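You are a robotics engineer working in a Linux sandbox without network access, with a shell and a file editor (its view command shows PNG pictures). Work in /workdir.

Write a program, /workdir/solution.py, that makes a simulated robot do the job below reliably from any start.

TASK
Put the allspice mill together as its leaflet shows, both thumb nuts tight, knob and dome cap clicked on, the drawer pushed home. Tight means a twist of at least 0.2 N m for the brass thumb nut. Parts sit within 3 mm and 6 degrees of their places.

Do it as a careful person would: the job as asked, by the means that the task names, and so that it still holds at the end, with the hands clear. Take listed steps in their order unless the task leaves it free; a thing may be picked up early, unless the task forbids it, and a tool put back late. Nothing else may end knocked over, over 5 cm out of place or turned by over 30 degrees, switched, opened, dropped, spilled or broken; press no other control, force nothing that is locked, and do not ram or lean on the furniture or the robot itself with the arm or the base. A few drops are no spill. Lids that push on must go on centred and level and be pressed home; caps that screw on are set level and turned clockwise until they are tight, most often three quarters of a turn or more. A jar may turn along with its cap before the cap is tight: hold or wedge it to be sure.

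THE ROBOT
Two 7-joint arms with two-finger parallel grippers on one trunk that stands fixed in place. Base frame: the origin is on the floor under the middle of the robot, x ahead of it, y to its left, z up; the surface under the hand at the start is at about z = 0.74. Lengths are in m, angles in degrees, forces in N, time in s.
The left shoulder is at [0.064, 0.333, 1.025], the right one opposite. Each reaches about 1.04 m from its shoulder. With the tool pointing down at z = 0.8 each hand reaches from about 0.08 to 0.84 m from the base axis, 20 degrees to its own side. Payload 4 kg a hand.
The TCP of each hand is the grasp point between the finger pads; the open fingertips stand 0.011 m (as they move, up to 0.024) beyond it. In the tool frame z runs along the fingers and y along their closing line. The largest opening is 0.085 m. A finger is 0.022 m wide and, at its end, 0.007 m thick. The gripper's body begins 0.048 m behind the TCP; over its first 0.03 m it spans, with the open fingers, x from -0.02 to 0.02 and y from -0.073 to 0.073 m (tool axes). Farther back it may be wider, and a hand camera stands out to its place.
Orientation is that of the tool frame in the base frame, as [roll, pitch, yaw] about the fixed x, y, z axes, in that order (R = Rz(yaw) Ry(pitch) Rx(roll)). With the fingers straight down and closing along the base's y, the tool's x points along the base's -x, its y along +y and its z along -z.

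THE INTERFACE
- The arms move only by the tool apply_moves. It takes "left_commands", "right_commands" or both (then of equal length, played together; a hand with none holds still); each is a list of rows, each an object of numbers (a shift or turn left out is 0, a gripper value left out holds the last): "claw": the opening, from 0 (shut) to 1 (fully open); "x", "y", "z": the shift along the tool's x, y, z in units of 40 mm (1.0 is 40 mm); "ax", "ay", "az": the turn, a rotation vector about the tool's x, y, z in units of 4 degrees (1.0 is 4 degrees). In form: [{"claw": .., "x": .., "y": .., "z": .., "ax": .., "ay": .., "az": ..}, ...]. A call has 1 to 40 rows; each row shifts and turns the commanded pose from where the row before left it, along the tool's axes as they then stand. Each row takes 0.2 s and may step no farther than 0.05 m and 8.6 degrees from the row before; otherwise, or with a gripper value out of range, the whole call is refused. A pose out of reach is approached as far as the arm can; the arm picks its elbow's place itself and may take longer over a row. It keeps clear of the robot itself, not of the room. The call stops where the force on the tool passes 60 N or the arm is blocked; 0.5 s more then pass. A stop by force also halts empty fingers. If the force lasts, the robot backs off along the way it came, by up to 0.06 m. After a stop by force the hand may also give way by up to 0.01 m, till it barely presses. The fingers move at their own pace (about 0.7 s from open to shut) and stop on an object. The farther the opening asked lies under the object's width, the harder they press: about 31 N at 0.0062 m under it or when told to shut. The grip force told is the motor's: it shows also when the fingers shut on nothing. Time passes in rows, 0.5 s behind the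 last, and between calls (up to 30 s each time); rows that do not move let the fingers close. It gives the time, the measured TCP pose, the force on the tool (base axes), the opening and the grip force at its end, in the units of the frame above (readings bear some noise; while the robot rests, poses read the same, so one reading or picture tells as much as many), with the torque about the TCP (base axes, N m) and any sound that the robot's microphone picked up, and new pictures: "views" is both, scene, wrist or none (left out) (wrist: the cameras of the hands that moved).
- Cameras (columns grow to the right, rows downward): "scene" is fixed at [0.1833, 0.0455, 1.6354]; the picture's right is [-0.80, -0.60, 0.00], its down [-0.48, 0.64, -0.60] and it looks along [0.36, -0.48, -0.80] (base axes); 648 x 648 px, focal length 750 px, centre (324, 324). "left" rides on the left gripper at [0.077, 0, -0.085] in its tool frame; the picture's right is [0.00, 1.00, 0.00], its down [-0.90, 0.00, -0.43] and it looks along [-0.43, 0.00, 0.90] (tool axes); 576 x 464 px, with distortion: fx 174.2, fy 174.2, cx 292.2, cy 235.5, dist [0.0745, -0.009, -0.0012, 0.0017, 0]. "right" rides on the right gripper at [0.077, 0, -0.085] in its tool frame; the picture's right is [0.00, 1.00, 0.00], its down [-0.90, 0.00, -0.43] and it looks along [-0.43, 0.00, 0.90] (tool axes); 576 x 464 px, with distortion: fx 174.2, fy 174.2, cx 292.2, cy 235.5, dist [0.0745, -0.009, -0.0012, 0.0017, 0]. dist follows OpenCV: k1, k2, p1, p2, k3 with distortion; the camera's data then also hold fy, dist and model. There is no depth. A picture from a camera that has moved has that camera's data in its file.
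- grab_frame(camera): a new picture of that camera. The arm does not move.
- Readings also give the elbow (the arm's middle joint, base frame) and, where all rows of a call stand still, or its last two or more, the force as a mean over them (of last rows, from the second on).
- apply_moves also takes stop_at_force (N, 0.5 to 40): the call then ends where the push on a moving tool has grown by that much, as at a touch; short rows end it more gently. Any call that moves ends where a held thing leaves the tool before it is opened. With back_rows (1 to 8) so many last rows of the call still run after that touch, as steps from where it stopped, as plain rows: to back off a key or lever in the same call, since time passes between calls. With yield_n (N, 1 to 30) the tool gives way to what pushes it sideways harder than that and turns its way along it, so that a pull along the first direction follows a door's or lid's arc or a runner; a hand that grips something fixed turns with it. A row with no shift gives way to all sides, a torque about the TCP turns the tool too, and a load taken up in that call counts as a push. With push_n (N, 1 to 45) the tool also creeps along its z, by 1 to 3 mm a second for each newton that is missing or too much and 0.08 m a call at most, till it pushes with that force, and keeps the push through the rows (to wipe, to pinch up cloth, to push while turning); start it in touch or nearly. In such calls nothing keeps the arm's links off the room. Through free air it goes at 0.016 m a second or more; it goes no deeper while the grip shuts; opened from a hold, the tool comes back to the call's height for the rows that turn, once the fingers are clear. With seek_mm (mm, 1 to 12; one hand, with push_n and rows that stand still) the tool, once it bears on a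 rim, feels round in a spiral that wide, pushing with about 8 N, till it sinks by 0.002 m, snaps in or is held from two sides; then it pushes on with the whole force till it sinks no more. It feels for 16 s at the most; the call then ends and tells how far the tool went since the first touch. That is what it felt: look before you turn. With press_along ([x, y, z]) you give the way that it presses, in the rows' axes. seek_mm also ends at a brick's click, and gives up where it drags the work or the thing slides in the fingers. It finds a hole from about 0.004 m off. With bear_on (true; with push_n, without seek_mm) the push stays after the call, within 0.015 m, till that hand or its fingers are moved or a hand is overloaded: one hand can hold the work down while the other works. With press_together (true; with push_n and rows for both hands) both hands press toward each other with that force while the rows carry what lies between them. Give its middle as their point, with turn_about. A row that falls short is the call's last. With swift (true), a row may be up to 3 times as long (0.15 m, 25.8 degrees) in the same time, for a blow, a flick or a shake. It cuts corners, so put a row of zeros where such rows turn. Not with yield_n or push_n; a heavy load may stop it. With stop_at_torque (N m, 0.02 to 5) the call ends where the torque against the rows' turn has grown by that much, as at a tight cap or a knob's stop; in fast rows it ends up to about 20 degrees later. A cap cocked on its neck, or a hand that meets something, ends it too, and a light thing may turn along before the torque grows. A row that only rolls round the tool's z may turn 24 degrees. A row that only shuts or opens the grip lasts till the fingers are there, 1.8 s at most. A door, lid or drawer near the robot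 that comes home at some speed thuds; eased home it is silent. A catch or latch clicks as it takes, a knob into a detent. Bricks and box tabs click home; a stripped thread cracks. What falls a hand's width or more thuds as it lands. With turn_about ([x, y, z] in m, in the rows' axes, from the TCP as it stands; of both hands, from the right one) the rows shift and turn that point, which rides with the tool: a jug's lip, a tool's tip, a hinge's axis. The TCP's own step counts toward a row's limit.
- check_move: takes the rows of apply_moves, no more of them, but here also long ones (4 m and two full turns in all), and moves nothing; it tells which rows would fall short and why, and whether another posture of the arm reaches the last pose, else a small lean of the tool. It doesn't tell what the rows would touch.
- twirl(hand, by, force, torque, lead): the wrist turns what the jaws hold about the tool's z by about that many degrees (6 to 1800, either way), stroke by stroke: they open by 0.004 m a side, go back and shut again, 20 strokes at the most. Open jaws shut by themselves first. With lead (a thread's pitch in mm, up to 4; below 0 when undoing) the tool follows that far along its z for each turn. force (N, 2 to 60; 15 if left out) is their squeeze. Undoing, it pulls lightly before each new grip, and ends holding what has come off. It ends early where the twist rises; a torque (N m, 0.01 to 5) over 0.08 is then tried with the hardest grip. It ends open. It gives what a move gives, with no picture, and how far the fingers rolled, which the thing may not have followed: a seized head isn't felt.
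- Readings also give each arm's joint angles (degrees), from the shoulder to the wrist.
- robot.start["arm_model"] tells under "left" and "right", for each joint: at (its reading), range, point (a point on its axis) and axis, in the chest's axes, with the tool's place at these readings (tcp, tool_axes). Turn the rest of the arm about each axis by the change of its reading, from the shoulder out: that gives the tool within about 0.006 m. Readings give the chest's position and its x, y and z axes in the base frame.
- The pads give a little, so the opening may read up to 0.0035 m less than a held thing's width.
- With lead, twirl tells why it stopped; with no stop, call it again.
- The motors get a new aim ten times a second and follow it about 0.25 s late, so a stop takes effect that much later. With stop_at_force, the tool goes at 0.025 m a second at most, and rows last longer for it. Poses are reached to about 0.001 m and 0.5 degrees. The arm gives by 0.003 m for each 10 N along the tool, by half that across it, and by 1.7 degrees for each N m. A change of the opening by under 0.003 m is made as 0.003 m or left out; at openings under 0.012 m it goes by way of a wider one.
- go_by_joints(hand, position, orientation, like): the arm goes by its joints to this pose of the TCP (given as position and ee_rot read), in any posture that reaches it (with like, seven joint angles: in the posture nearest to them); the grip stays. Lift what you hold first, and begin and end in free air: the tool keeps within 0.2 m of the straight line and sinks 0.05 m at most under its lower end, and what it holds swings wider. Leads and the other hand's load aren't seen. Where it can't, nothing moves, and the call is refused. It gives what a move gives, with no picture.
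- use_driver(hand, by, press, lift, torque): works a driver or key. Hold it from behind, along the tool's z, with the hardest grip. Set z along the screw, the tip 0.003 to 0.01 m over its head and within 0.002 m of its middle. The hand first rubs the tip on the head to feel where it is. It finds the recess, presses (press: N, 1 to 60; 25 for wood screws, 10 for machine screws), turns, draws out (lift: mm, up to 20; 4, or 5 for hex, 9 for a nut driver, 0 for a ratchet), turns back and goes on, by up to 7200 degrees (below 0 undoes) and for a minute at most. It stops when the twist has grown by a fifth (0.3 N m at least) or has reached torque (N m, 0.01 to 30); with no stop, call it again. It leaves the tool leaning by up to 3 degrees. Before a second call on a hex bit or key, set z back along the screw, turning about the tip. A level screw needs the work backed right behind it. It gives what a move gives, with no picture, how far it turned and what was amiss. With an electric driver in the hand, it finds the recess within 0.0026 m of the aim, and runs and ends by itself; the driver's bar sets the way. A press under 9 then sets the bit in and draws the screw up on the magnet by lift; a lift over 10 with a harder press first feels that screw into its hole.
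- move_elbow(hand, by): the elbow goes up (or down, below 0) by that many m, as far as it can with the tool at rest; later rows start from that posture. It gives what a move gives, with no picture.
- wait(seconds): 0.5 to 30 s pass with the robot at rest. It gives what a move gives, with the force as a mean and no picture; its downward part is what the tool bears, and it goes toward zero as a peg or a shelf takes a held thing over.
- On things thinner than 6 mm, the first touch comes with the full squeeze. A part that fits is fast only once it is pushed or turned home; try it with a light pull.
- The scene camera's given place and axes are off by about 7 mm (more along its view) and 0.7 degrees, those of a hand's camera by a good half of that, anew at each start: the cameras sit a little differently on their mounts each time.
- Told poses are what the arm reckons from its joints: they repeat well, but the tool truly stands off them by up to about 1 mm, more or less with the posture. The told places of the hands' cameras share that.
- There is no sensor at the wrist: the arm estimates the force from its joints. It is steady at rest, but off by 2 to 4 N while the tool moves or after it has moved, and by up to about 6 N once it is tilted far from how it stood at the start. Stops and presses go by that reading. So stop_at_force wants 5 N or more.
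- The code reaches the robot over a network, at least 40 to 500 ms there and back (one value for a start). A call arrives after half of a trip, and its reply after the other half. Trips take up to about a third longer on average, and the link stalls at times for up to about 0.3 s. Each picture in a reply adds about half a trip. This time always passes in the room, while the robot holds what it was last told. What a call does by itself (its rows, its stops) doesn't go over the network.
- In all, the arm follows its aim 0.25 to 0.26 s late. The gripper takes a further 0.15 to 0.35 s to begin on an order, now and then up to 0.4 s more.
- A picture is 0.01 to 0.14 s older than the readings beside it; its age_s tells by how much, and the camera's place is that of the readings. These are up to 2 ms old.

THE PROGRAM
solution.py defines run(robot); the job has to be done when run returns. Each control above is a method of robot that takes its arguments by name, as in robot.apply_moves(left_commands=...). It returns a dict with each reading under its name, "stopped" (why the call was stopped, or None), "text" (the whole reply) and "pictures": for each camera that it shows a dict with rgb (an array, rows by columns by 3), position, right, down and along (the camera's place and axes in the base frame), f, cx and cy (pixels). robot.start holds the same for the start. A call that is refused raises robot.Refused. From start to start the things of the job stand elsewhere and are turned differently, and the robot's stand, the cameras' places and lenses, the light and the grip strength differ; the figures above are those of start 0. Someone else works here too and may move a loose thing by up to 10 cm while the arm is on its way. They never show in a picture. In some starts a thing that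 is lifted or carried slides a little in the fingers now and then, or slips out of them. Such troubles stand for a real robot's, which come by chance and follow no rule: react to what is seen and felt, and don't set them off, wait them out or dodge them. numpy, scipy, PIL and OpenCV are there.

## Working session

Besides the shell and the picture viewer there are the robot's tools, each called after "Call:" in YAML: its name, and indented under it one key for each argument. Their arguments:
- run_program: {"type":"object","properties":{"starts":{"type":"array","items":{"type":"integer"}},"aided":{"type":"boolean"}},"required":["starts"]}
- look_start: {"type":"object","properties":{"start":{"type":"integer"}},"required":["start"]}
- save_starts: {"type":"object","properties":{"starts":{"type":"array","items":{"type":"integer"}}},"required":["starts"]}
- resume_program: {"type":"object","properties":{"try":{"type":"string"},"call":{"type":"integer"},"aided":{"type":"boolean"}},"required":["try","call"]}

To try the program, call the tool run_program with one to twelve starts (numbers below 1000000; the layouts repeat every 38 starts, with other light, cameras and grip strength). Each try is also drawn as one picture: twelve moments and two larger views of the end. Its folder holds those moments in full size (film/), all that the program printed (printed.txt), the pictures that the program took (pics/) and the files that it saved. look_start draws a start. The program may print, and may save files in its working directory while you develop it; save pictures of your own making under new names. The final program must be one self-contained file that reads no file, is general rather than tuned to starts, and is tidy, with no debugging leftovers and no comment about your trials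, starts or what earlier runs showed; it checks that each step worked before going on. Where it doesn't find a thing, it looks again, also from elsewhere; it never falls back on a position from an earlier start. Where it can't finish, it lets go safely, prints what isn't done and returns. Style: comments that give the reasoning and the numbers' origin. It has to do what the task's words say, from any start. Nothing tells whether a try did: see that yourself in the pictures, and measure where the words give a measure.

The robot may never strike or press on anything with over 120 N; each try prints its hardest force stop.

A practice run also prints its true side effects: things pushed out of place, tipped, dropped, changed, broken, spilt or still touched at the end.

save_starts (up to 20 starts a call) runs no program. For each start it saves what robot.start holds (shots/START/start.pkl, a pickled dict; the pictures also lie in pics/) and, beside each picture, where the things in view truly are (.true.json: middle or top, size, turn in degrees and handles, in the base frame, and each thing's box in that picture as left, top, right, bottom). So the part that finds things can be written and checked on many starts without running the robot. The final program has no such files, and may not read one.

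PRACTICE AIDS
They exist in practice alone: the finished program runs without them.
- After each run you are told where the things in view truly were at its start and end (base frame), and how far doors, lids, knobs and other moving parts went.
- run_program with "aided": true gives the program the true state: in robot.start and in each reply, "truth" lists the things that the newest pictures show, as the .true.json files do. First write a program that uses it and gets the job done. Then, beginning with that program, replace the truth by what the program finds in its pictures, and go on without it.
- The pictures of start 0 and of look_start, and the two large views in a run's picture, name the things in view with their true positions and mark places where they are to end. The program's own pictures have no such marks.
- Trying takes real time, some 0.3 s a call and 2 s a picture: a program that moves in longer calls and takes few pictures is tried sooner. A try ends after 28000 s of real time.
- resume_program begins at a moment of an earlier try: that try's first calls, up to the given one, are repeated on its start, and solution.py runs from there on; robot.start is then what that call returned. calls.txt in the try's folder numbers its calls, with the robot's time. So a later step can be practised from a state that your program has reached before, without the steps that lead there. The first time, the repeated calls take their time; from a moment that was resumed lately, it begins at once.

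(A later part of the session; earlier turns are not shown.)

```bash
cd /workdir && cat src/d_fit.py src/e_search.py src/f_hand.py
```

```text
def refine(sights, x, spread, reaches=(2, 1.5, 1.5, 1.25)):
    """Shift the numbers x until the drawn edges lie on the pictures' edges.

    `sights` are (picture, weight, draw) with draw(x) giving pixels and a second set of pixels a little farther
    along each edge. `spread` tells how far each number is likely to lie from zero."""
    x = np.array(x, float)
    for reach in reaches:
        rows, misses, weights = [], [], []
        for rgb, weight, draw in sights:
            uv, farther = draw(x)
            normals = (farther - uv)[:, ::-1] * (1, -1) / np.maximum(norm(farther - uv), 1e-9)[:, None]
            miss, clear = nearest_edges(rgb, uv, normals, reach)
            rows.append(np.array([np.sum((draw(x + d)[0] - uv) * normals, axis=1) / 0.01
                                  for d in np.eye(len(x)) * 0.01]).T)
            misses.append(miss)
            weights.append(weight * clear)
        J, miss, weight = np.vstack(rows), np.concatenate(misses), np.concatenate(weights)
        prior, step = (0.5 / np.asarray(spread, float)) ** 2, np.zeros(len(x))
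        for tolerance in (1.0, 0.5, 0.35, 0.35):  # pixels; edges that miss by more count less and less
            w = weight / (1 + ((miss - J @ step) / tolerance) ** 2)
            step = np.linalg.solve(J.T @ (J * w[:, None]) + np.diag(prior), J.T @ (w * miss) - prior * x)
        x += step
    return x


def agreement(field, uv, normals):
    """Mean match (-1 to 1) of the edge field with edges at these pixels; uv may hold many tries in its rows."""
    doubled = np.stack([normals[..., 0] ** 2 - normals[..., 1] ** 2, 2 * normals[..., 0] * normals[..., 1]], -1)
    return np.mean(np.sum(sample(field, uv) * doubled, axis=-1), axis=-1)


def grid(*spans):
    """All combinations of values from (half range, step) pairs."""
    return np.array(list(itertools.product(*[np.arange(-(n := int(half / step)), n + 1) * step for half, step in spans])))


def fit(outlines, T, spread, search=(0,) * 6, frame=None):
    """The pose near T in which a thing's outlines match best, and how well they do.

    `spread` tells how far the thing is likely to be shifted along and turned about the axes of `frame` (its own,
    if none is given); 0 holds it fast. `search` tells how far each of the six is tried out first."""
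    outlines = [o for o in outlines if len(o.points) >= 8]
    if not outlines:
        return T, 0.0
    frame, spread = T if frame is None else frame, np.array(spread, float)
    shares = np.array([o.share / o.scale ** 2 for o in outlines])
    shares /= shares.sum()

    def at(x):
        return frame @ pose(x[:3], x[3:]) @ inv(frame) @ T

    step = min(o.scale for o in outlines)
    turn_step = np.degrees(1.5 * step / norm(apply(inv(frame) @ T, outlines[0].points)).max())
    shifts, best = grid(*[(half, step) for half in search[:3]]), (-1.0, None)
    for turn in grid(*[(half, turn_step) for half in search[3:]]):
        turned = at(np.r_[0, 0, 0, turn])
        scores = sum(share * o.score(turned, shifts @ frame[:3, :3].T) for o, share in zip(outlines, shares))
        if scores.max() > best[0]:
            best = scores.max(), np.r_[shifts[scores.argmax()], turn]
    free = np.eye(6)[:, spread > 0]
    sights = [(o.view.rgb, 1.0, lambda x, o=o: o.draw(at(free @ x))) for o in outlines]
    found = at(free @ refine(sights, best[1] @ free, spread @ free))
    return found, float(sum(share * o.score(found)[0] for o, share in zip(outlines, shares)))


def fit_upright(outlines, T, reach, turn=0.0):
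    """`fit` for a thing that stands at a known height, within `reach` of T and turned by up to `turn`."""
    return fit(outlines, T, (reach + 1, reach + 1, 0, 0, 0, 2 * turn), (reach, reach, 0, 0, 0, turn))


def finger_edges():
    """Edges of the open pads and of the palm's notch, in the tool frame: the camera's own calibration target."""
    edges = []
    for s in (-1, 1):
        y = s * 42.55
        edges += [line((-10.57, y, -24), (-10.57, y, 6), 1.2), line((-7, y, 10.88), (7, y, 10.88), 1.0),
                  line((8.72, y + s, 10.88), (8.72, y + 6 * s, 10.88), 0.6),
                  line((11, y + 1.54 * s, -24), (11, y + 1.54 * s, 6), 1.5),
                  line((11, y + 2 * s, -26.28), (11, y + 7 * s, -26.28), 0.6),
                  line((9.84, 9 * s, -48.16), (9.84, 14.5 * s, -48.16), 0.4),
                  line((9.84, 1.5 * s, -49.89), (9.84, 6.5 * s, -48.55), 0.5)]
    return np.vstack(edges)


def mount_of(x):
    return TOLD_MOUNT @ pose(x[:3], x[3:6])


MOUNT_SPREAD = (3, 3, 6, 0.3, 0.3, 0.3)  # mm and degrees, from the stated tolerance of the camera's mount


def finger_sight(views):
    """The open fingers as a sight for `refine`, and the camera's offset that they give by themselves."""
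    view, edges = views[0], finger_edges()
    # The fingers stand still while the room passes behind them, so the brighter values make a clean background.
    rgb = np.sort([v.rgb for v in views], axis=0)[3 * len(views) // 4]

    def draw(x):
        back = inv(mount_of(x))
        return [view.pixels(apply(back, edges[:, :3] + along * edges[:, 3:])) for along in (0, 0.1)]

    field, x = edge_field(rgb), np.zeros(6)
    for blur, spans in ((2.0, [(10, 1), (10, 1), (22, 1.5)]), (0.7, [(2, 0.4), (2, 0.4), (3, 0.5)])):
        uv, farther = draw(x)
        normals = (farther - uv)[:, ::-1] * (1, -1) / norm(farther - uv)[:, None]
        points, shifts = apply(inv(mount_of(x)), edges[::2, :3]), grid(*spans)
        soft = cv2.GaussianBlur(field, None, blur)
        scores = np.concatenate([agreement(soft, view.pixels(points - part[:, None]), normals[::2])
                                 for part in np.array_split(shifts, 20)])
        x[:3] += shifts[scores.argmax()]
    sight = rgb, 3.0, draw
    return sight, refine([sight], x, MOUNT_SPREAD)


def calibrate(views, box_views, B):
    """The camera's mount and the box's pose, from the open fingers and from the box as seen from several sides."""
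    fingers, x = finger_sight(views)
    x = np.r_[x, np.zeros(4)]

    def box_at(x):
        return B @ flat(*x[6:])

    sights = [(view.rgb, 0.3, lambda x, o=Outline(view, SHAPES['box'], B): o.draw(box_at(x), mount_of(x)))
              for view in box_views]
    x = refine([fingers, *sights], x, (*MOUNT_SPREAD, 5, 5, 1.5, 3), (3, 2, 1.5, 1.5, 1.25))
    return mount_of(x), box_at(x)


# ---------------------------------------------------------------------------
# Finding things on the table
# ---------------------------------------------------------------------------

CELL = 2.0  # mm; about what a pixel covers from the survey's height
BENCH = (150, 1030), (-950, 110)  # x and y of the table that is searched: what the right arm reaches


class Plan:
    """The pictures laid over each other as a plan of the table, cut at any height.

    Edges that lie at that height fall on each other and stay; all others smear."""

    def __init__(self, views, region=BENCH):
        self.views = views
        self.origin = np.array(region)[:, 0]
        self.size = tuple(int(np.ceil((hi - lo) / CELL / 4)) * 4 for lo, hi in region)
        self.cuts = {}

    def layers(self, z):
        """Each picture as it falls on the plane z, with weights that favour near and steep views."""
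        xs, ys = (lo + CELL * (np.arange(0, n, 4) + 1.5) for lo, n in zip(self.origin, self.size))
        points = np.dstack([*np.meshgrid(xs, ys), np.full((len(ys), len(xs)), z)])
        for view in self.views:
            way = view.camera[:3, 3] - points
            weight = (way[..., 2] * 300 / norm(way) ** 2) ** 3 * (way @ view.camera[:3, 2] < -0.3 * norm(way))
            uv, weight = (cv2.resize(a.astype(np.float32), self.size) for a in (view.project(points), weight))
            yield sample(view.rgb, uv), weight * cv2.erode(sample(view.free, uv, cv2.INTER_NEAREST), None)

    def cut(self, z):
        if z not in self.cuts:
            field, total = 0, 0.01
            for rgb, weight in self.layers(z):
                field, total = field + edge_field(rgb) * weight[..., None], total + weight
            self.cuts[z] = cv2.GaussianBlur(field / total[..., None], None, 0.6)
        return self.cuts[z]

    def candidates(self, shape, foot, levels, period, count):
        """Poses in which the edges that a shape has at these levels match the cuts there."""
        edges = np.vstack([s.edges(np.array([0, 0, 1e4]), 1.0) for s in (*shape.solids, *shape.holes)])
        edges = edges[(shape.on_surface(edges[:, :3])) & (np.abs(edges[:, 5]) < 0.1)]
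        layers = [edges[np.abs(edges[:, 2] - level) < 2.5] for level in levels]
        half = int(shape.radius / CELL) + 2
        fields = [cv2.copyMakeBorder(self.cut(foot + level), *[half] * 4, cv2.BORDER_CONSTANT) for level in levels]
        best, yaws = np.full(self.size[::-1], -1, np.float32), np.zeros(self.size[::-1])
        for yaw in np.arange(0, period, 5) if period else [0]:
            score = 0
            for field, layer in zip(fields, layers):
                points, along = apply(flat(yaw=yaw), layer[:, :3]), apply(flat(yaw=yaw), layer[:, 3:])
                stencil = np.zeros((2 * half + 1, 2 * half + 1, 2), np.float32)
                cells = np.round(points[:, 1::-1] / CELL).astype(int).T + half
                np.add.at(stencil, tuple(cells), np.c_[along[:, 1] ** 2 - along[:, 0] ** 2, -2 * along[:, 0] * along[:, 1]])
                score = score + cv2.matchTemplate(field, stencil / sum(map(len, layers)), cv2.TM_CCORR)
            yaws[score > best] = yaw
            best = np.maximum(best, score)
        found = []
        for _ in range(count):
            _, score, _, (i, j) = cv2.minMaxLoc(best)
            found.append((score, flat(*(self.origin + CELL * np.array([i, j])), foot, yaws[j, i])))
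            cv2.circle(best, (i, j), 6, -1, -1)
        return found


def best_outlines(views, shape, T, hidden_by=(), count=4):
    """The shape's outlines in the views that show it largest and most freely."""
    middle = apply(T, (0, 0, shape.height / 2))

    def merit(view):
        way = view.camera[:3, 3] - middle
        u, v = view.project(middle).astype(int)
        inside = way @ view.camera[:3, 2] < -40 and 0 <= v < view.rgb.shape[0] and 0 <= u < view.rgb.shape[1]
        return way[2] / norm(way) ** 2 if inside and view.free[v, u] else 0

    ranked = sorted(((merit(v), i) for i, v in enumerate(views)), reverse=True)
    outlines = (Outline(views[i], shape, T, hidden_by) for m, i in ranked if m > 0.4 * ranked[0][0])
    return list(itertools.islice((o for o in outlines if o.share > 0.5), count))


def tint(outlines, T):
    """A thing's colour against the table around it: log ratios of brightness, red to green and blue to green."""
    ratios = []
    for outline in outlines:
        view = outline.view
        hull = cv2.convexHull(outline.draw(T)[0].astype(np.float32))
        x, y, w, h = cv2.boundingRect(hull)
        x, y = max(x - 12, 0), max(y - 12, 0)
        window = np.s_[y:y + h + 24, x:x + w + 24]
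        rgb, free = view.rgb[window], view.free[window] > 0
        mask = cv2.fillConvexPoly(np.zeros(free.shape, np.uint8), np.round(hull - (x, y)).astype(np.int32), 1)
        inside, outside = cv2.erode(mask, None) > 0, free & (cv2.dilate(mask, None, iterations=3) == 0)
        if inside.any() and outside.any():
            ratios.append(np.log((np.median(rgb[inside], axis=0) + 10) / (np.median(rgb[outside], axis=0) + 10)))
    r, g, b = np.median(ratios, axis=0) if ratios else np.zeros(3)
    return np.array([g, r - g, b - g])


def contrast(views, shape, T, bright, dark, channel=0):
    """How much brighter a thing is at some of its points than at others, in the views that show them all."""
    points, found = np.array([*bright, *dark], float), []
    for view in views:
        uv = view.project(apply(T, points))[None]
        if sample(view.free, uv, cv2.INTER_NEAREST).all() and not shape.hides(points, apply(inv(T), view.camera[:3, 3])).any():
            level = (np.log(sample(view.rgb, uv)[0] + 25.0) @ CHANNELS.T)[:, channel]
            found.append(level[:len(bright)].mean() - level[len(bright):].mean())
    return float(np.median(found)) if found else None


# ---------------------------------------------------------------------------
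# The arm
# ---------------------------------------------------------------------------

FINGERS_DOWN = pose(turn=(0, 180, 0))


def tool_pose(place, yaw, tilt=0.0):
    """Fingers down. At yaw 0 the camera is on the robot's side; a tilt above 0 lowers the camera."""
    return pose(place) @ flat(yaw=yaw) @ pose(turn=(0, -tilt, 0)) @ FINGERS_DOWN


def tool_angles(T):
    """Yaw and tilt of a tool pose."""
    return np.degrees(np.arctan2(-T[0, 1], T[1, 1])), np.degrees(np.arctan2(-T[2, 0], -T[2, 2]))


def between(A, B, step=45.0, turn_step=8.0):
    """Poses along the straight way from A to B; the default steps are just under a row's limits."""
    shift, turn = B[:3, 3] - A[:3, 3], turn_of(inv(A) @ B)
    n = max(int(np.ceil(max(norm(shift) / step, norm(turn) / turn_step))), 1)
    return [moved(A, shift * k / n) @ pose(turn=turn * k / n) for k in range(1, n + 1)]


def read_pose(reply, side):
    T = pose(np.asarray(reply[side + '_position']) * 1000)
    T[:3, :3] = Rotation.from_euler('xyz', reply[side + '_ee_rot'], degrees=True).as_matrix()
    return T


def rows_through(start, poses):
    steps = [inv(A) @ B for A, B in zip([start, *poses], poses)]
    return [dict(zip(('x', 'y', 'z', 'ax', 'ay', 'az'), np.r_[s[:3, 3] / 40, turn_of(s) / 4].round(5).tolist())) for s in steps]


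class Hand:
    """The right hand. Every move is planned from the measured pose, so errors don't add up."""

    def __init__(self, robot):
        self.robot = robot
        self.mount, self.biases, self.heard = TOLD_MOUNT, [], ''
        joints = robot.start['arm_model']['right']
        shoulder, elbow, wrist = np.array(joints['point'])[1::2] * 1000
        self.shoulder = np.array(robot.start['chest position']) * 1000 + shoulder @ np.array(robot.start['chest axes'])
        self.length = norm(np.array(joints['tcp']) * 1000 - wrist)
        self.reach = norm(elbow - shoulder) + norm(wrist - elbow) - 15  # a little short of a straight elbow
        self.note(robot.start)

    def note(self, reply):
        self.reply = reply
        self.T = read_pose(reply, 'right')
        yaw, self.tilt = tool_angles(self.T)
        wound = self.middle_yaw(self.T) + reply['right_joint angles'][6]
        self.yaw = wound + wrap(yaw - wound)  # counted along with the last joint, so beyond a full turn
        self.width = reply['right_width'] * 1000
        text = reply.get('text', '')
        self.stopped = reply.get('stopped') or ('out of reach' if 'out of reach' in text else None)
        self.heard += ''.join(row for row in text.splitlines() if row.startswith('heard'))

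    def follow(self, poses, width=None, look=False, **options):
        """Go through the poses; tells whether the arm got to the end of them."""
        rows = rows_through(self.T, poses)
        if width is not None:
            rows[0]['claw'] = float(np.clip(width / OPEN, 0, 1))
        for i in range(0, len(rows), 40):
            if look and i + 40 >= len(rows):
                options['views'] = 'wrist'
            self.note(self.robot.apply_moves(right_commands=rows[i:i + 40], **options))
            if self.stopped:
                return False
        return True

    def go(self, T, step=45.0, **options):
        return self.follow(between(self.T, T, step), **options)

    def stay(self, rows, **options):
        """Rows that stand still, for the pushing and feeling that the arm does by itself."""
        return self.follow([self.T] * rows, **options)

    def grip(self, width, **options):
        return self.follow([self.T], width, **options)

    def view(self):
        """The picture from where the hand stands."""
        pictures = self.reply.get('pictures') or {}
        picture = pictures['right'] if 'right' in pictures else self.robot.grab_frame(camera='right')['pictures']['right']
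        view = View(picture, self.width, self.mount)
        # The camera's told place is the steadier reading, but lies a constant way off the arm's own.
        self.biases.append(self.T[:3, 3] - view.tool[:3, 3])
        view.tool = moved(view.tool, np.median(self.biases, axis=0))
        return view

    def middle_yaw(self, T):
        """The yaw at which the last joint is in the middle of its range, with the hand at T."""
        return 180 + np.degrees(np.arctan2(*(T[:3, 3] - self.shoulder)[1::-1]))

    def yaw_at(self, T):
        """The yaw of T, counted so that it lies within the last joint's range."""
        return self.middle_yaw(T) + wrap(tool_angles(T)[0] - self.middle_yaw(T))

    def strain(self, T, rise=0.0):
        """A cost for how near the joints come to their ends at T and on the way up from it; under 1 is comfortable."""
        spare = min(self.spare(T), self.spare(moved(T, rise * UP)))
        twist = abs(self.yaw_at(T) - self.middle_yaw(T))  # the joint ends at 175
        return max(1 - spare / 25, 0) ** 2 + max(-spare, 0) * 5 + max((twist - 120) / 30, 0) ** 4

    def spare(self, T):
        """How much farther the arm could stretch at this pose, or fold, whichever is less."""
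        far = norm(T[:3, 3] - self.length * T[:3, 2] - self.shoulder)
        return min(self.reach - far, far - 270)  # the elbow's stop keeps the wrist about 245 mm from the shoulder

    def within_reach(self, T):
        """T, drawn level toward the shoulder or away from it as far as the arm needs."""
        wrist = T[:3, 3] - self.length * T[:3, 2] - self.shoulder
        level = norm(wrist[:2])
        wanted = np.clip(level, *np.sqrt(np.maximum(np.array([270, self.reach]) ** 2 - wrist[2] ** 2, 0)))
        return moved(T, (*wrist[:2] * (wanted / level - 1), 0))

    def swing(self, start, start_yaw, end, end_yaw):
        """Poses from start to end that turn from the one yaw to the other, however far that is."""
        tilt0, tilt1 = tool_angles(start)[1], tool_angles(end)[1]
        n = int(np.ceil(max(norm(end[:3, 3] - start[:3, 3]) / 40, np.hypot(end_yaw - start_yaw, tilt1 - tilt0) / 7.5, 1)))
        poses = [start]
        for k in np.arange(1, n + 1) / n:
            T = tool_pose(start[:3, 3] + k * (end[:3, 3] - start[:3, 3]), start_yaw + k * (end_yaw - start_yaw),
                          tilt0 + k * (tilt1 - tilt0))
            poses += between(poses[-1], self.within_reach(T if k < 1 else end), 48, 8.4)
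        return poses[1:]
```

```bash
cd /workdir && cat src/g_recognise.py src/h_grips.py src/i_bench.py
```

```text
# ---------------------------------------------------------------------------
# Telling the parts apart
# ---------------------------------------------------------------------------

TABLE = 740.0  # its stated height; the box's pictures give it more closely

# foot: above the table, where the part is laid out; levels: heights of its clearest edges; period: the turn after
# which it looks the same (0 if round); least: the merit under which a match is taken for something else (lower for
# parts with thin or faint edges); tints: as `tint` gives them, for brass also with the light mirrored in it.
Look = collections.namedtuple('Look', 'foot levels period least tints')
LOOKS = dict(
    box=Look(0, (67.5,), 180, 0.42, [(-0.70, 0.14, 0.05)]),
    burr=Look(0, (20,), 0, 0.38, [(-0.57, -0.01, 0.03)]),
    spindle=Look(5, (11,), 0, 0.24, [(-0.31, -0.01, 0.07)]),
    hopper=Look(0, (46,), 0, 0.42, [(-0.96, 0.38, -0.30)]),
    bridge=Look(23, (7.7,), 180, 0.55, [(-0.64, -0.17, 0.28)]),
    nut=Look(0, (13.7,), 0, 0.53, [(-0.17, 0.10, -0.58), (0.1, 0.0, -0.3), (0.3, -0.15, 0.05)]),
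    bush=Look(0, (20,), 0, 0.43, [(-0.26, 0.12, -0.53), (0.0, 0.0, -0.3)]),
    ring=Look(0, (13.7,), 0, 0.45, [(-0.81, 0.66, 0.10)]),
    crank=Look(0, (4.5, 13.7), 360, 0.34, [(-0.05, -0.09, 0.18)]),
    cap=Look(0, (13.7,), 0, 0.52, [(-1.07, -0.05, 0.13)]),
    knob=Look(0, (20,), 0, 0.55, [(-0.75, 0.16, 0.01)]),
    drawer=Look(0, (39,), 180, 0.40, [(-0.75, 0.15, -0.14)]),
)
TINT_SPREAD = np.array([0.2, 0.06, 0.12])
BORED = 'nut', 'bush', 'ring', 'crank'  # they show a dark hole from above


def hole_mark(views, name, T):
    """How much darker the middle of a part's top is than the rest; a hole gives 0.5 or more."""
    shape = SHAPES[name]
    r, z = (7, 13.7) if name == 'crank' else (0.72 * shape.radius, shape.height + 0.1)
    return contrast(views, shape, T, [(r, 0, z), (-r, 0, z), (0, r, z), (0, -r, z)], [(0, 0, z)])


def recognise(views, name, T, reach=3.0, hidden_by=()):
    """Fit a part near T. Gives how surely it is that part, from its edges, colour and marks, and its pose."""
    shape, look = SHAPES[name], LOOKS[name]
    outlines = best_outlines(views, shape, T, hidden_by)
    T, merit = fit_upright(outlines, T, reach, 4 if look.period else 0)
    if not merit:
        return 0.0, T
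    merit -= min(0.03 * np.mean(((tint(outlines, T) - look.tints) / TINT_SPREAD) ** 2, axis=1).min(), 0.4)
    seen_in = [o.view for o in outlines]
    if name in (*BORED, 'cap', 'knob') and (hole := hole_mark(seen_in, name, T)) is not None:
        merit -= np.clip(0.45 - hole if name in BORED else hole - 0.3, 0, 0.3)
    if name == 'drawer':  # its brass knob is yellower than what lies to either side of it
        knob = contrast(seen_in, shape, T, [(x, -45, 31.5) for x in (-3, 0, 3)], [(x, -45, 31) for x in around(20)], 1)
        merit -= np.clip(0.3 - (knob or 0), 0, 0.3)
    return merit, T


def opening_mark(views, T):
    """How much darker the middle of the box's -y wall is than its sides: over 0.1 at the opening, about 0 at the back."""
    walls, middle = ([(x, -57.8, z) for x in xs for z in (18, 26)] for xs in ((-48, -38, 38, 48), (-12, 0, 12)))
    mark = contrast(views, SHAPES['box'], T, walls, middle)
    return 0.08 if mark is None else mark


def lug_turn(views, T):
    """The burr's pose, turned to its two small lugs: they are less yellow than the table on either side of them."""
    a, marks = np.radians(np.arange(360)), np.zeros(360)
    tops = np.array([np.c_[r * np.cos(a), r * np.sin(a), 6.2 + 0 * a] for r in (21.5, 22.8)])
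    for outline in best_outlines(views, SHAPES['burr'], T, count=6):
        view = outline.view
        uv = view.project(apply(T, tops))
        yellow = (np.log(sample(view.rgb.astype(np.float32), uv) + 25) @ CHANNELS[1]).mean(axis=0)
        yellow = ndimage.uniform_filter1d(yellow, 9, mode='wrap')
        hidden = Shape(cylinder(20.7, 0, 20.5)).hides(tops[0], apply(inv(T), view.camera[:3, 3]))
        hidden = ndimage.maximum_filter1d(hidden | (sample(view.free, uv, cv2.INTER_NEAREST)[0] == 0), 29, mode='wrap')
        left, right = (np.roll(yellow, side) - yellow for side in around(14))  # a lug is 16 degrees wide
        marks += (np.minimum(left, right) + np.abs(left - right) / 4) * ~hidden / outline.scale ** 2
    return T @ flat(yaw=wrap(np.argmax(ndimage.gaussian_filter1d(marks[:180] + marks[180:], 2, mode='wrap')), 180))


def sightings(plan, name, table):
    """Places in the plan where the part may be, with their merits, the likeliest first."""
    look, found = LOOKS[name], []
    count = 3 if name in ('box', 'hopper', 'bridge', 'drawer') else 10  # little else looks like the large parts
    for _, T in plan.candidates(SHAPES[name], table + look.foot, look.levels, look.period, count):
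        found.append(recognise(plan.views, name, T))
        if name == 'drawer':  # its rim looks the same from either end
            found.append(recognise(plan.views, name, T @ flat(0, 20.5, 0, 180), 6))
    return sorted((f for f in found if f[0] >= look.least), key=lambda f: -f[0])


def stereo_points(a, b, table):
    """Points above the table, from two views that were taken side by side at the same height.

    Laid on the table's plane, the two pictures differ only by a shift along the line between the cameras,
    and the shift grows with a point's height."""
    eye, other = a.camera[:3, 3], b.camera[:3, 3]
    frame = flat(eye[0], eye[1], table, np.degrees(np.arctan2(*(other - eye)[1::-1])))
    xs, ys = np.meshgrid(np.arange(-560, 480, CELL), np.arange(-480, 480, CELL))
    ground = apply(frame, np.dstack([xs, ys, 0 * xs]))
    pictures, free = [], []
    for view in (a, b):
        uv = view.project(ground)
        pictures.append(np.uint8(np.log(sample(view.rgb, uv) + 25.0) * 100 - 320))
        free.append(sample(view.free, uv, cv2.INTER_NEAREST) * (apply(inv(view.camera), ground)[..., 2] > 100))
    # 92 cells of shift are a height of about 220 mm.
    matcher = cv2.StereoSGBM_create(-4, 96, 5, P1=300, P2=2400, disp12MaxDiff=1, preFilterCap=31,
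                                    uniquenessRatio=15, speckleWindowSize=60, speckleRange=2)
    shift = matcher.compute(*pictures) / 16
    sharp = np.abs(cv2.Scharr(pictures[0], cv2.CV_32F, 1, 0, scale=1 / 32)).max(axis=2) > 4  # more than wood grain
    j, i = np.nonzero((shift > 1) & sharp & (free[0] > 0))
    both = free[1][j, (i - shift[j, i]).astype(int)] > 0
    ground, shift = ground[j[both], i[both]], shift[j[both], i[both]] * CELL
    return ground + (shift / (shift + norm(other - eye)))[:, None] * (eye - ground)


def relief(views, table):
    """The tops of everything that stands on the table, one point for each 5 mm square."""
    clouds = [stereo_points(a, b, table) for a, b in zip(views, views[1:]) if 60 < apart(a.camera, b.camera) < 130]
    low, high = np.array([*BENCH, (table + 8, table + 240)]).T + [(50, -50, 0), (50, 150, 0)]
    votes = np.zeros(np.int32((high - low) / 5) + 1, np.uint8)
    for points in clouds:
        votes[tuple(np.int32((points[((points > low) & (points < high)).all(axis=1)] - low) / 5).T)] += 1
    # A mismatch is seen in one pair only: keep the patches in which several pairs agree.
    patches, _ = ndimage.label(votes, np.ones((3, 3, 3)))
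    real = np.bincount(patches[votes > 1], minlength=patches.max() + 1) >= 3
    tops = (real[patches] * (np.arange(votes.shape[2]) + 1)).max(axis=2)
    i, j = np.nonzero(tops)
    return low + 5 * np.c_[i + 0.5, j + 0.5, tops[i, j] - 0.5]


# ---------------------------------------------------------------------------
# Choosing how to hold a part
# ---------------------------------------------------------------------------

# width: between the pads; tip: the fingertips' height above the part's foot; floor: the least height of their
# corners, to clear what the part is set into; closing: the tool's yaw on the part (None: any); at: where on it.
Grip = collections.namedtuple('Grip', 'width tip floor closing at tilts',
                              defaults=(1.5, None, (0, 0), (0, -10, 10, -20, 20, -30, 30, -40)))
GRIPS = dict(
    box=Grip(48, 66.5, tilts=(0,)),  # by its collar, which is so low that the fingertips must rest on the top
    burr=Grip(40, 9, 8.5, 0),  # between the lugs, above the collar
    spindle=Grip(8, 70),
    hopper=Grip(56.5, 40),  # so high that the palm stays clear of the spindle's top
    bridge=Grip(24, 1.5, 1.5, 0),
    nut=Grip(26, 3),
    bush=Grip(19, 9.5, 9.5),
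    ring=Grip(34, 2),
    crank=Grip(20, 2, 1.5, 0),  # by its hub
    cap=Grip(17.5, 4),
    knob=Grip(25, 9),
    drawer=Grip(57.5, 14, 1.5, 90, (0, -30.3)),  # by the ends of its front
)
GAP = 8  # between each open finger and the part
HOVER = 55  # above a grip: the open fingers then clear the tallest loose part, and the camera sees it from near
WRIST = (Block((40, 100), around(20), (-115, -76)),  # the camera, the housing above it, a plug and the wrist itself
         Block((30, 80), around(46), (-175, -125)), Block((-53, 0), around(20), (-135, -85)), cylinder(45, -330, -70))


class Part:
    def __init__(self, name, T):
        self.name, self.shape, self.grip = name, SHAPES[name], GRIPS[name]
        self.T = self.home = T  # where it is, and where it can be put back
        self.lost = False
        self.rims = np.vstack([s.edges(1e4 * UP, 4.0)[:, :3] for s in self.shape.solids] + [self.shape.points])

    @property
    def points(self):
        return apply(self.T, self.rims)


def grip_pose(grip, yaw, tilt):
    """The tool's pose in the frame of a part that it holds."""
    # A tilted finger touches the part near its lower corner, which must stay above the floor.
    touch = (5 * np.sign(tilt), 0, fingertip(grip.width))
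    height = max(grip.tip, grip.floor + 6 * abs(np.sin(np.radians(tilt))))
    return tool_pose((*grip.at, height), yaw, tilt) @ pose(np.negative(touch))


def crowding(T, width, points, lifts=(0, 20, 45, 80)):
    """A cost for how near the hand comes to these points when it is lowered to T; under 1 is comfortable."""
    points = points[norm(points[:, :2] - T[:2, 3] + 60 * T[:2, 2]) < 150]
    if not len(points):
        return 0.0
    local = apply(inv(T), np.vstack([points - lift * UP for lift in lifts]))
    gaps = np.array([solid.distance(local).min() for solid in (*gripper_blocks(width), *WRIST)])
    return float(np.sum(np.clip(1 - gaps / 12, 0, None) ** 2 / 4 + np.clip(-gaps, 0, None)))


# ---------------------------------------------------------------------------
# What stands where, and moving about above it
# ---------------------------------------------------------------------------

LOOKOUT = 250  # above the table: the camera sees half of the bench, and the fingers clear the mill and the signs


class Trouble(Exception):
    """A step didn't work, but may when it is tried again."""


class Bench:
    def __init__(self, hand):
        self.hand = hand
        self.table, self.clutter = TABLE, np.zeros((0, 3))
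        self.box, self.placed, self.loose = None, [], []
        self.held, self.hold = None, None  # the part in the hand, and its pose in the tool's frame
        self.sweeps = 0

    @property
    def parts(self):
        return [p for p in (self.box, *self.placed, *self.loose) if p]

    def obstacles(self, *without):
        return np.vstack([self.clutter] + [p.points for p in self.parts if p not in without])

    def travel(self, goal, width=None, look=True):
        """Go up, across at a height that clears all near the way, and down to the goal."""
        hand, yaw = self.hand, self.hand.yaw_at(goal)
        if apart(hand.T, goal) < 12 and abs(wrap(yaw - hand.yaw)) < 10:
            poses = between(hand.T, hand.within_reach(goal))
        else:
            points, way = self.obstacles(self.held), (goal - hand.T)[:2, 3]
            off = points[:, :2] - hand.T[:2, 3]
            off -= np.clip(off @ way / max(way @ way, 1), 0, 1)[:, None] * way
            hanging = 30 if self.held is None else max(hand.T[2, 3] - apply(hand.T @ self.hold, self.held.rims)[:, 2].min(), 30)
            height = points[norm(off) < 115, 2].max(initial=self.table) + hanging + 15  # the camera stands out by 100
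            up, over = (moved(T, max(height - T[2, 3], 0) * UP) for T in (hand.T, goal))
            poses = [hand.T]
            for start_yaw, end, end_yaw in ((hand.yaw, up, hand.yaw), (hand.yaw, over, yaw), (yaw, goal, yaw)):
                poses += hand.swing(poses[-1], start_yaw, end, end_yaw)
                poses.append(poses[-1])  # a row's pause, or the arm would cut the corner
            poses = poses[1:-1]
        arrived = hand.follow(poses, width, look)
        self.check_hold()
        if not arrived:
            raise Trouble(f'the arm stopped on its way ({hand.stopped})')

    def check_hold(self):
        """The pads give by up to 3.5 mm; a narrower opening means that the part is gone."""
        if self.held and (self.hand.width < self.held.grip.width - 5 or 'left the tool' in str(self.hand.stopped)):
            part, self.held = self.held, None
            part.T, part.lost = self.hand.T @ self.hold, True
            raise Trouble(f'the {part.name} slipped out of the fingers')

    def look_from(self, T):
        self.travel(self.hand.within_reach(T), OPEN)
        return self.hand.view()

    def look_round(self, place, back):
        """Three pictures from a place, with the camera to three sides of it."""
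        middle = self.hand.middle_yaw(pose(place))
        return [self.look_from(tool_pose(place, middle + turn) @ flat(back)) for turn in (-100, 0, 100)]

    def sweep(self):
        """Pictures of the whole bench, about 90 mm apart: along a near line, and back along an arc at full reach.

        Every other time the camera is on the hand's other side, so that it sees what was hidden before."""
        height, yaw, stops = self.table + LOOKOUT, 90 + self.sweeps % 2 * 180, []
        self.sweeps += 1
        for y in np.linspace(-90, -720, 8):
            stops.append(tool_pose((420, y, height), yaw))
        for bearing in np.linspace(-30, 26, 8):
            stops.append(tool_pose(apply(flat(*self.hand.shoulder[:2], height, bearing), (655, 0, 0)), yaw + bearing))
        return [self.look_from(T) for T in stops]

    def survey(self):
        """Find the box, the loose parts and whatever else stands about."""
        views = self.sweep()
        if not self.box:
            self.use_mount(mount_of(finger_sight(views)[1]), views)
        tops = self.clutter = relief(views, self.table)
        if self.placed:
            self.find_mill(views)
        else:
            self.find_box(views)
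        plan, before, self.loose = Plan(views), self.loose, []
        found = [(merit, name, T) for name in LOOKS if self.lacks(name) for merit, T in sightings(plan, name, self.table)]
        for _, name, T in sorted(found, key=lambda f: -f[0]):  # where two parts claim a thing, the surer one gets it
            if self.lacks(name) and self.is_free(T):
                self.loose.append(Part(name, lug_turn(views, T) if name == 'burr' else T))
        # The spindle's square is too small to see from here. It is laid out square to the bridge, on the same stand.
        for spindle in (p for p in self.loose if p.name == 'spindle'):
            guides = [p for p in before if p.name == 'spindle'] + [p for p in self.loose if p.name == 'bridge']
            spindle.T = spindle.home = flat(*spindle.T[:3, 3], yaw_of(guides[0].home) if guides else 0)
        self.clutter = self.without_parts(tops)

    def lacks(self, name):
        return sum(p.name == name for p in self.parts) < 1 + (name == 'nut')

    def find_box(self, views):
        """Find the bare box, and measure the camera's mount on it. Adds three near pictures to the views."""
        boxes = sightings(Plan(views), 'box', self.table)
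        if not boxes:
            raise Trouble("the mill's box wasn't found")
        B = boxes[0][1]
        close = self.look_round(apply(B, (0, 0, 185)), 10)
        B = fit_upright(best_outlines(close, SHAPES['box'], B), B, 5, 2)[0]
        B = max(B, B @ flat(yaw=180), key=lambda T: opening_mark(views + close, T))
        mount, B = calibrate(views + close, close + [o.view for o in best_outlines(views, SHAPES['box'], B)], B)
        views += close
        self.use_mount(mount, views)
        self.table, self.box = B[2, 3], Part('box', B)

    def find_mill(self, views):
        """Find the box with the parts on it: where it was, unless it matches clearly better elsewhere."""
        def match(B, bonus=0.0):
            on_it = [(p.shape, B @ inv(self.box.T) @ p.T) for p in self.placed]
            B, merit = fit_upright(best_outlines(views, SHAPES['box'], B, on_it), B, 5, 4)
            return merit + bonus, B

        others = [max(T, T @ flat(yaw=180), key=lambda B: opening_mark(views, B))
                  for _, T in Plan(views).candidates(SHAPES['box'], self.table, LOOKS['box'].levels, 180, 3)]
        self.shift_mill(max(match(self.box.T, 0.1), *map(match, others), key=lambda m: m[0])[1])

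    def shift_mill(self, B):
        change = B @ inv(self.box.T)
        for part in (self.box, *self.placed):
            part.T = change @ part.T

    def use_mount(self, mount, views):
        self.hand.mount = mount
        for view in views:
            view.mount = mount

    def is_free(self, T, *without):
        """Whether no known part takes up this place."""
        return all(p.shape.distance(apply(inv(p.T), T[:3, 3] + 3 * UP)) > 3 and apart(p.T, T) > 12
                   for p in self.parts if p not in without)

    def without_parts(self, points):
        """The points that belong to no part. Stereo smears a part by some 10 mm, and leaves specks up to 30 mm from it."""
        off = np.full(len(points), np.inf)
        for part in self.parts:
            hull = cv2.convexHull(part.points[:, :2].astype(np.float32))
            outside = np.array([-cv2.pointPolygonTest(hull, tuple(p), True) for p in points[:, :2].tolist()])
            off = np.minimum(off, np.where(points[:, 2] > part.T[2, 3] + 2, outside, np.inf))
        points, off = points[off > 12], off[off > 12]
        cells = tuple(np.int32((points[:, :2] - points[:, :2].min(axis=0, initial=0)) / 5).T)
        taken = np.zeros(np.max(cells, axis=1, initial=0) + 1, bool)
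        taken[cells] = True
        patch = ndimage.label(ndimage.binary_dilation(taken))[0][cells]
        return points[np.isin(patch, patch[off > 30])]

    def spot(self, part, view):
        """Measure a part's place in a near picture; tells whether it is still there."""
        merit, T = recognise([view], part.name, part.T, 9)
        if merit < LOOKS[part.name].least:
            return False
        T = recognise([view], part.name, T, 1)[1]
        part.T = part.home = lug_turn([view], T) if part.name == 'burr' else T
        return True

    def search(self, part):
        """Look near by for a part that isn't where it was."""
        place, foot = part.T[:2, 3], LOOKS[part.name].foot
        views = self.look_round((*place, self.table + 220), -20)
        plan = Plan(views, [(c - 170, c + 170) for c in place])
        for table in {self.table, self.table - foot}:  # on the stand, or off it
            for _, T in sightings(plan, part.name, table):
                if self.is_free(T, part):
                    if part.name == 'spindle':
                        T = flat(*T[:3, 3], yaw_of(part.home))
                    part.T = part.home = lug_turn(views, T) if part.name == 'burr' else T
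                    part.lost = False
                    return
        raise Trouble(f"the {part.name} isn't where it was")
```

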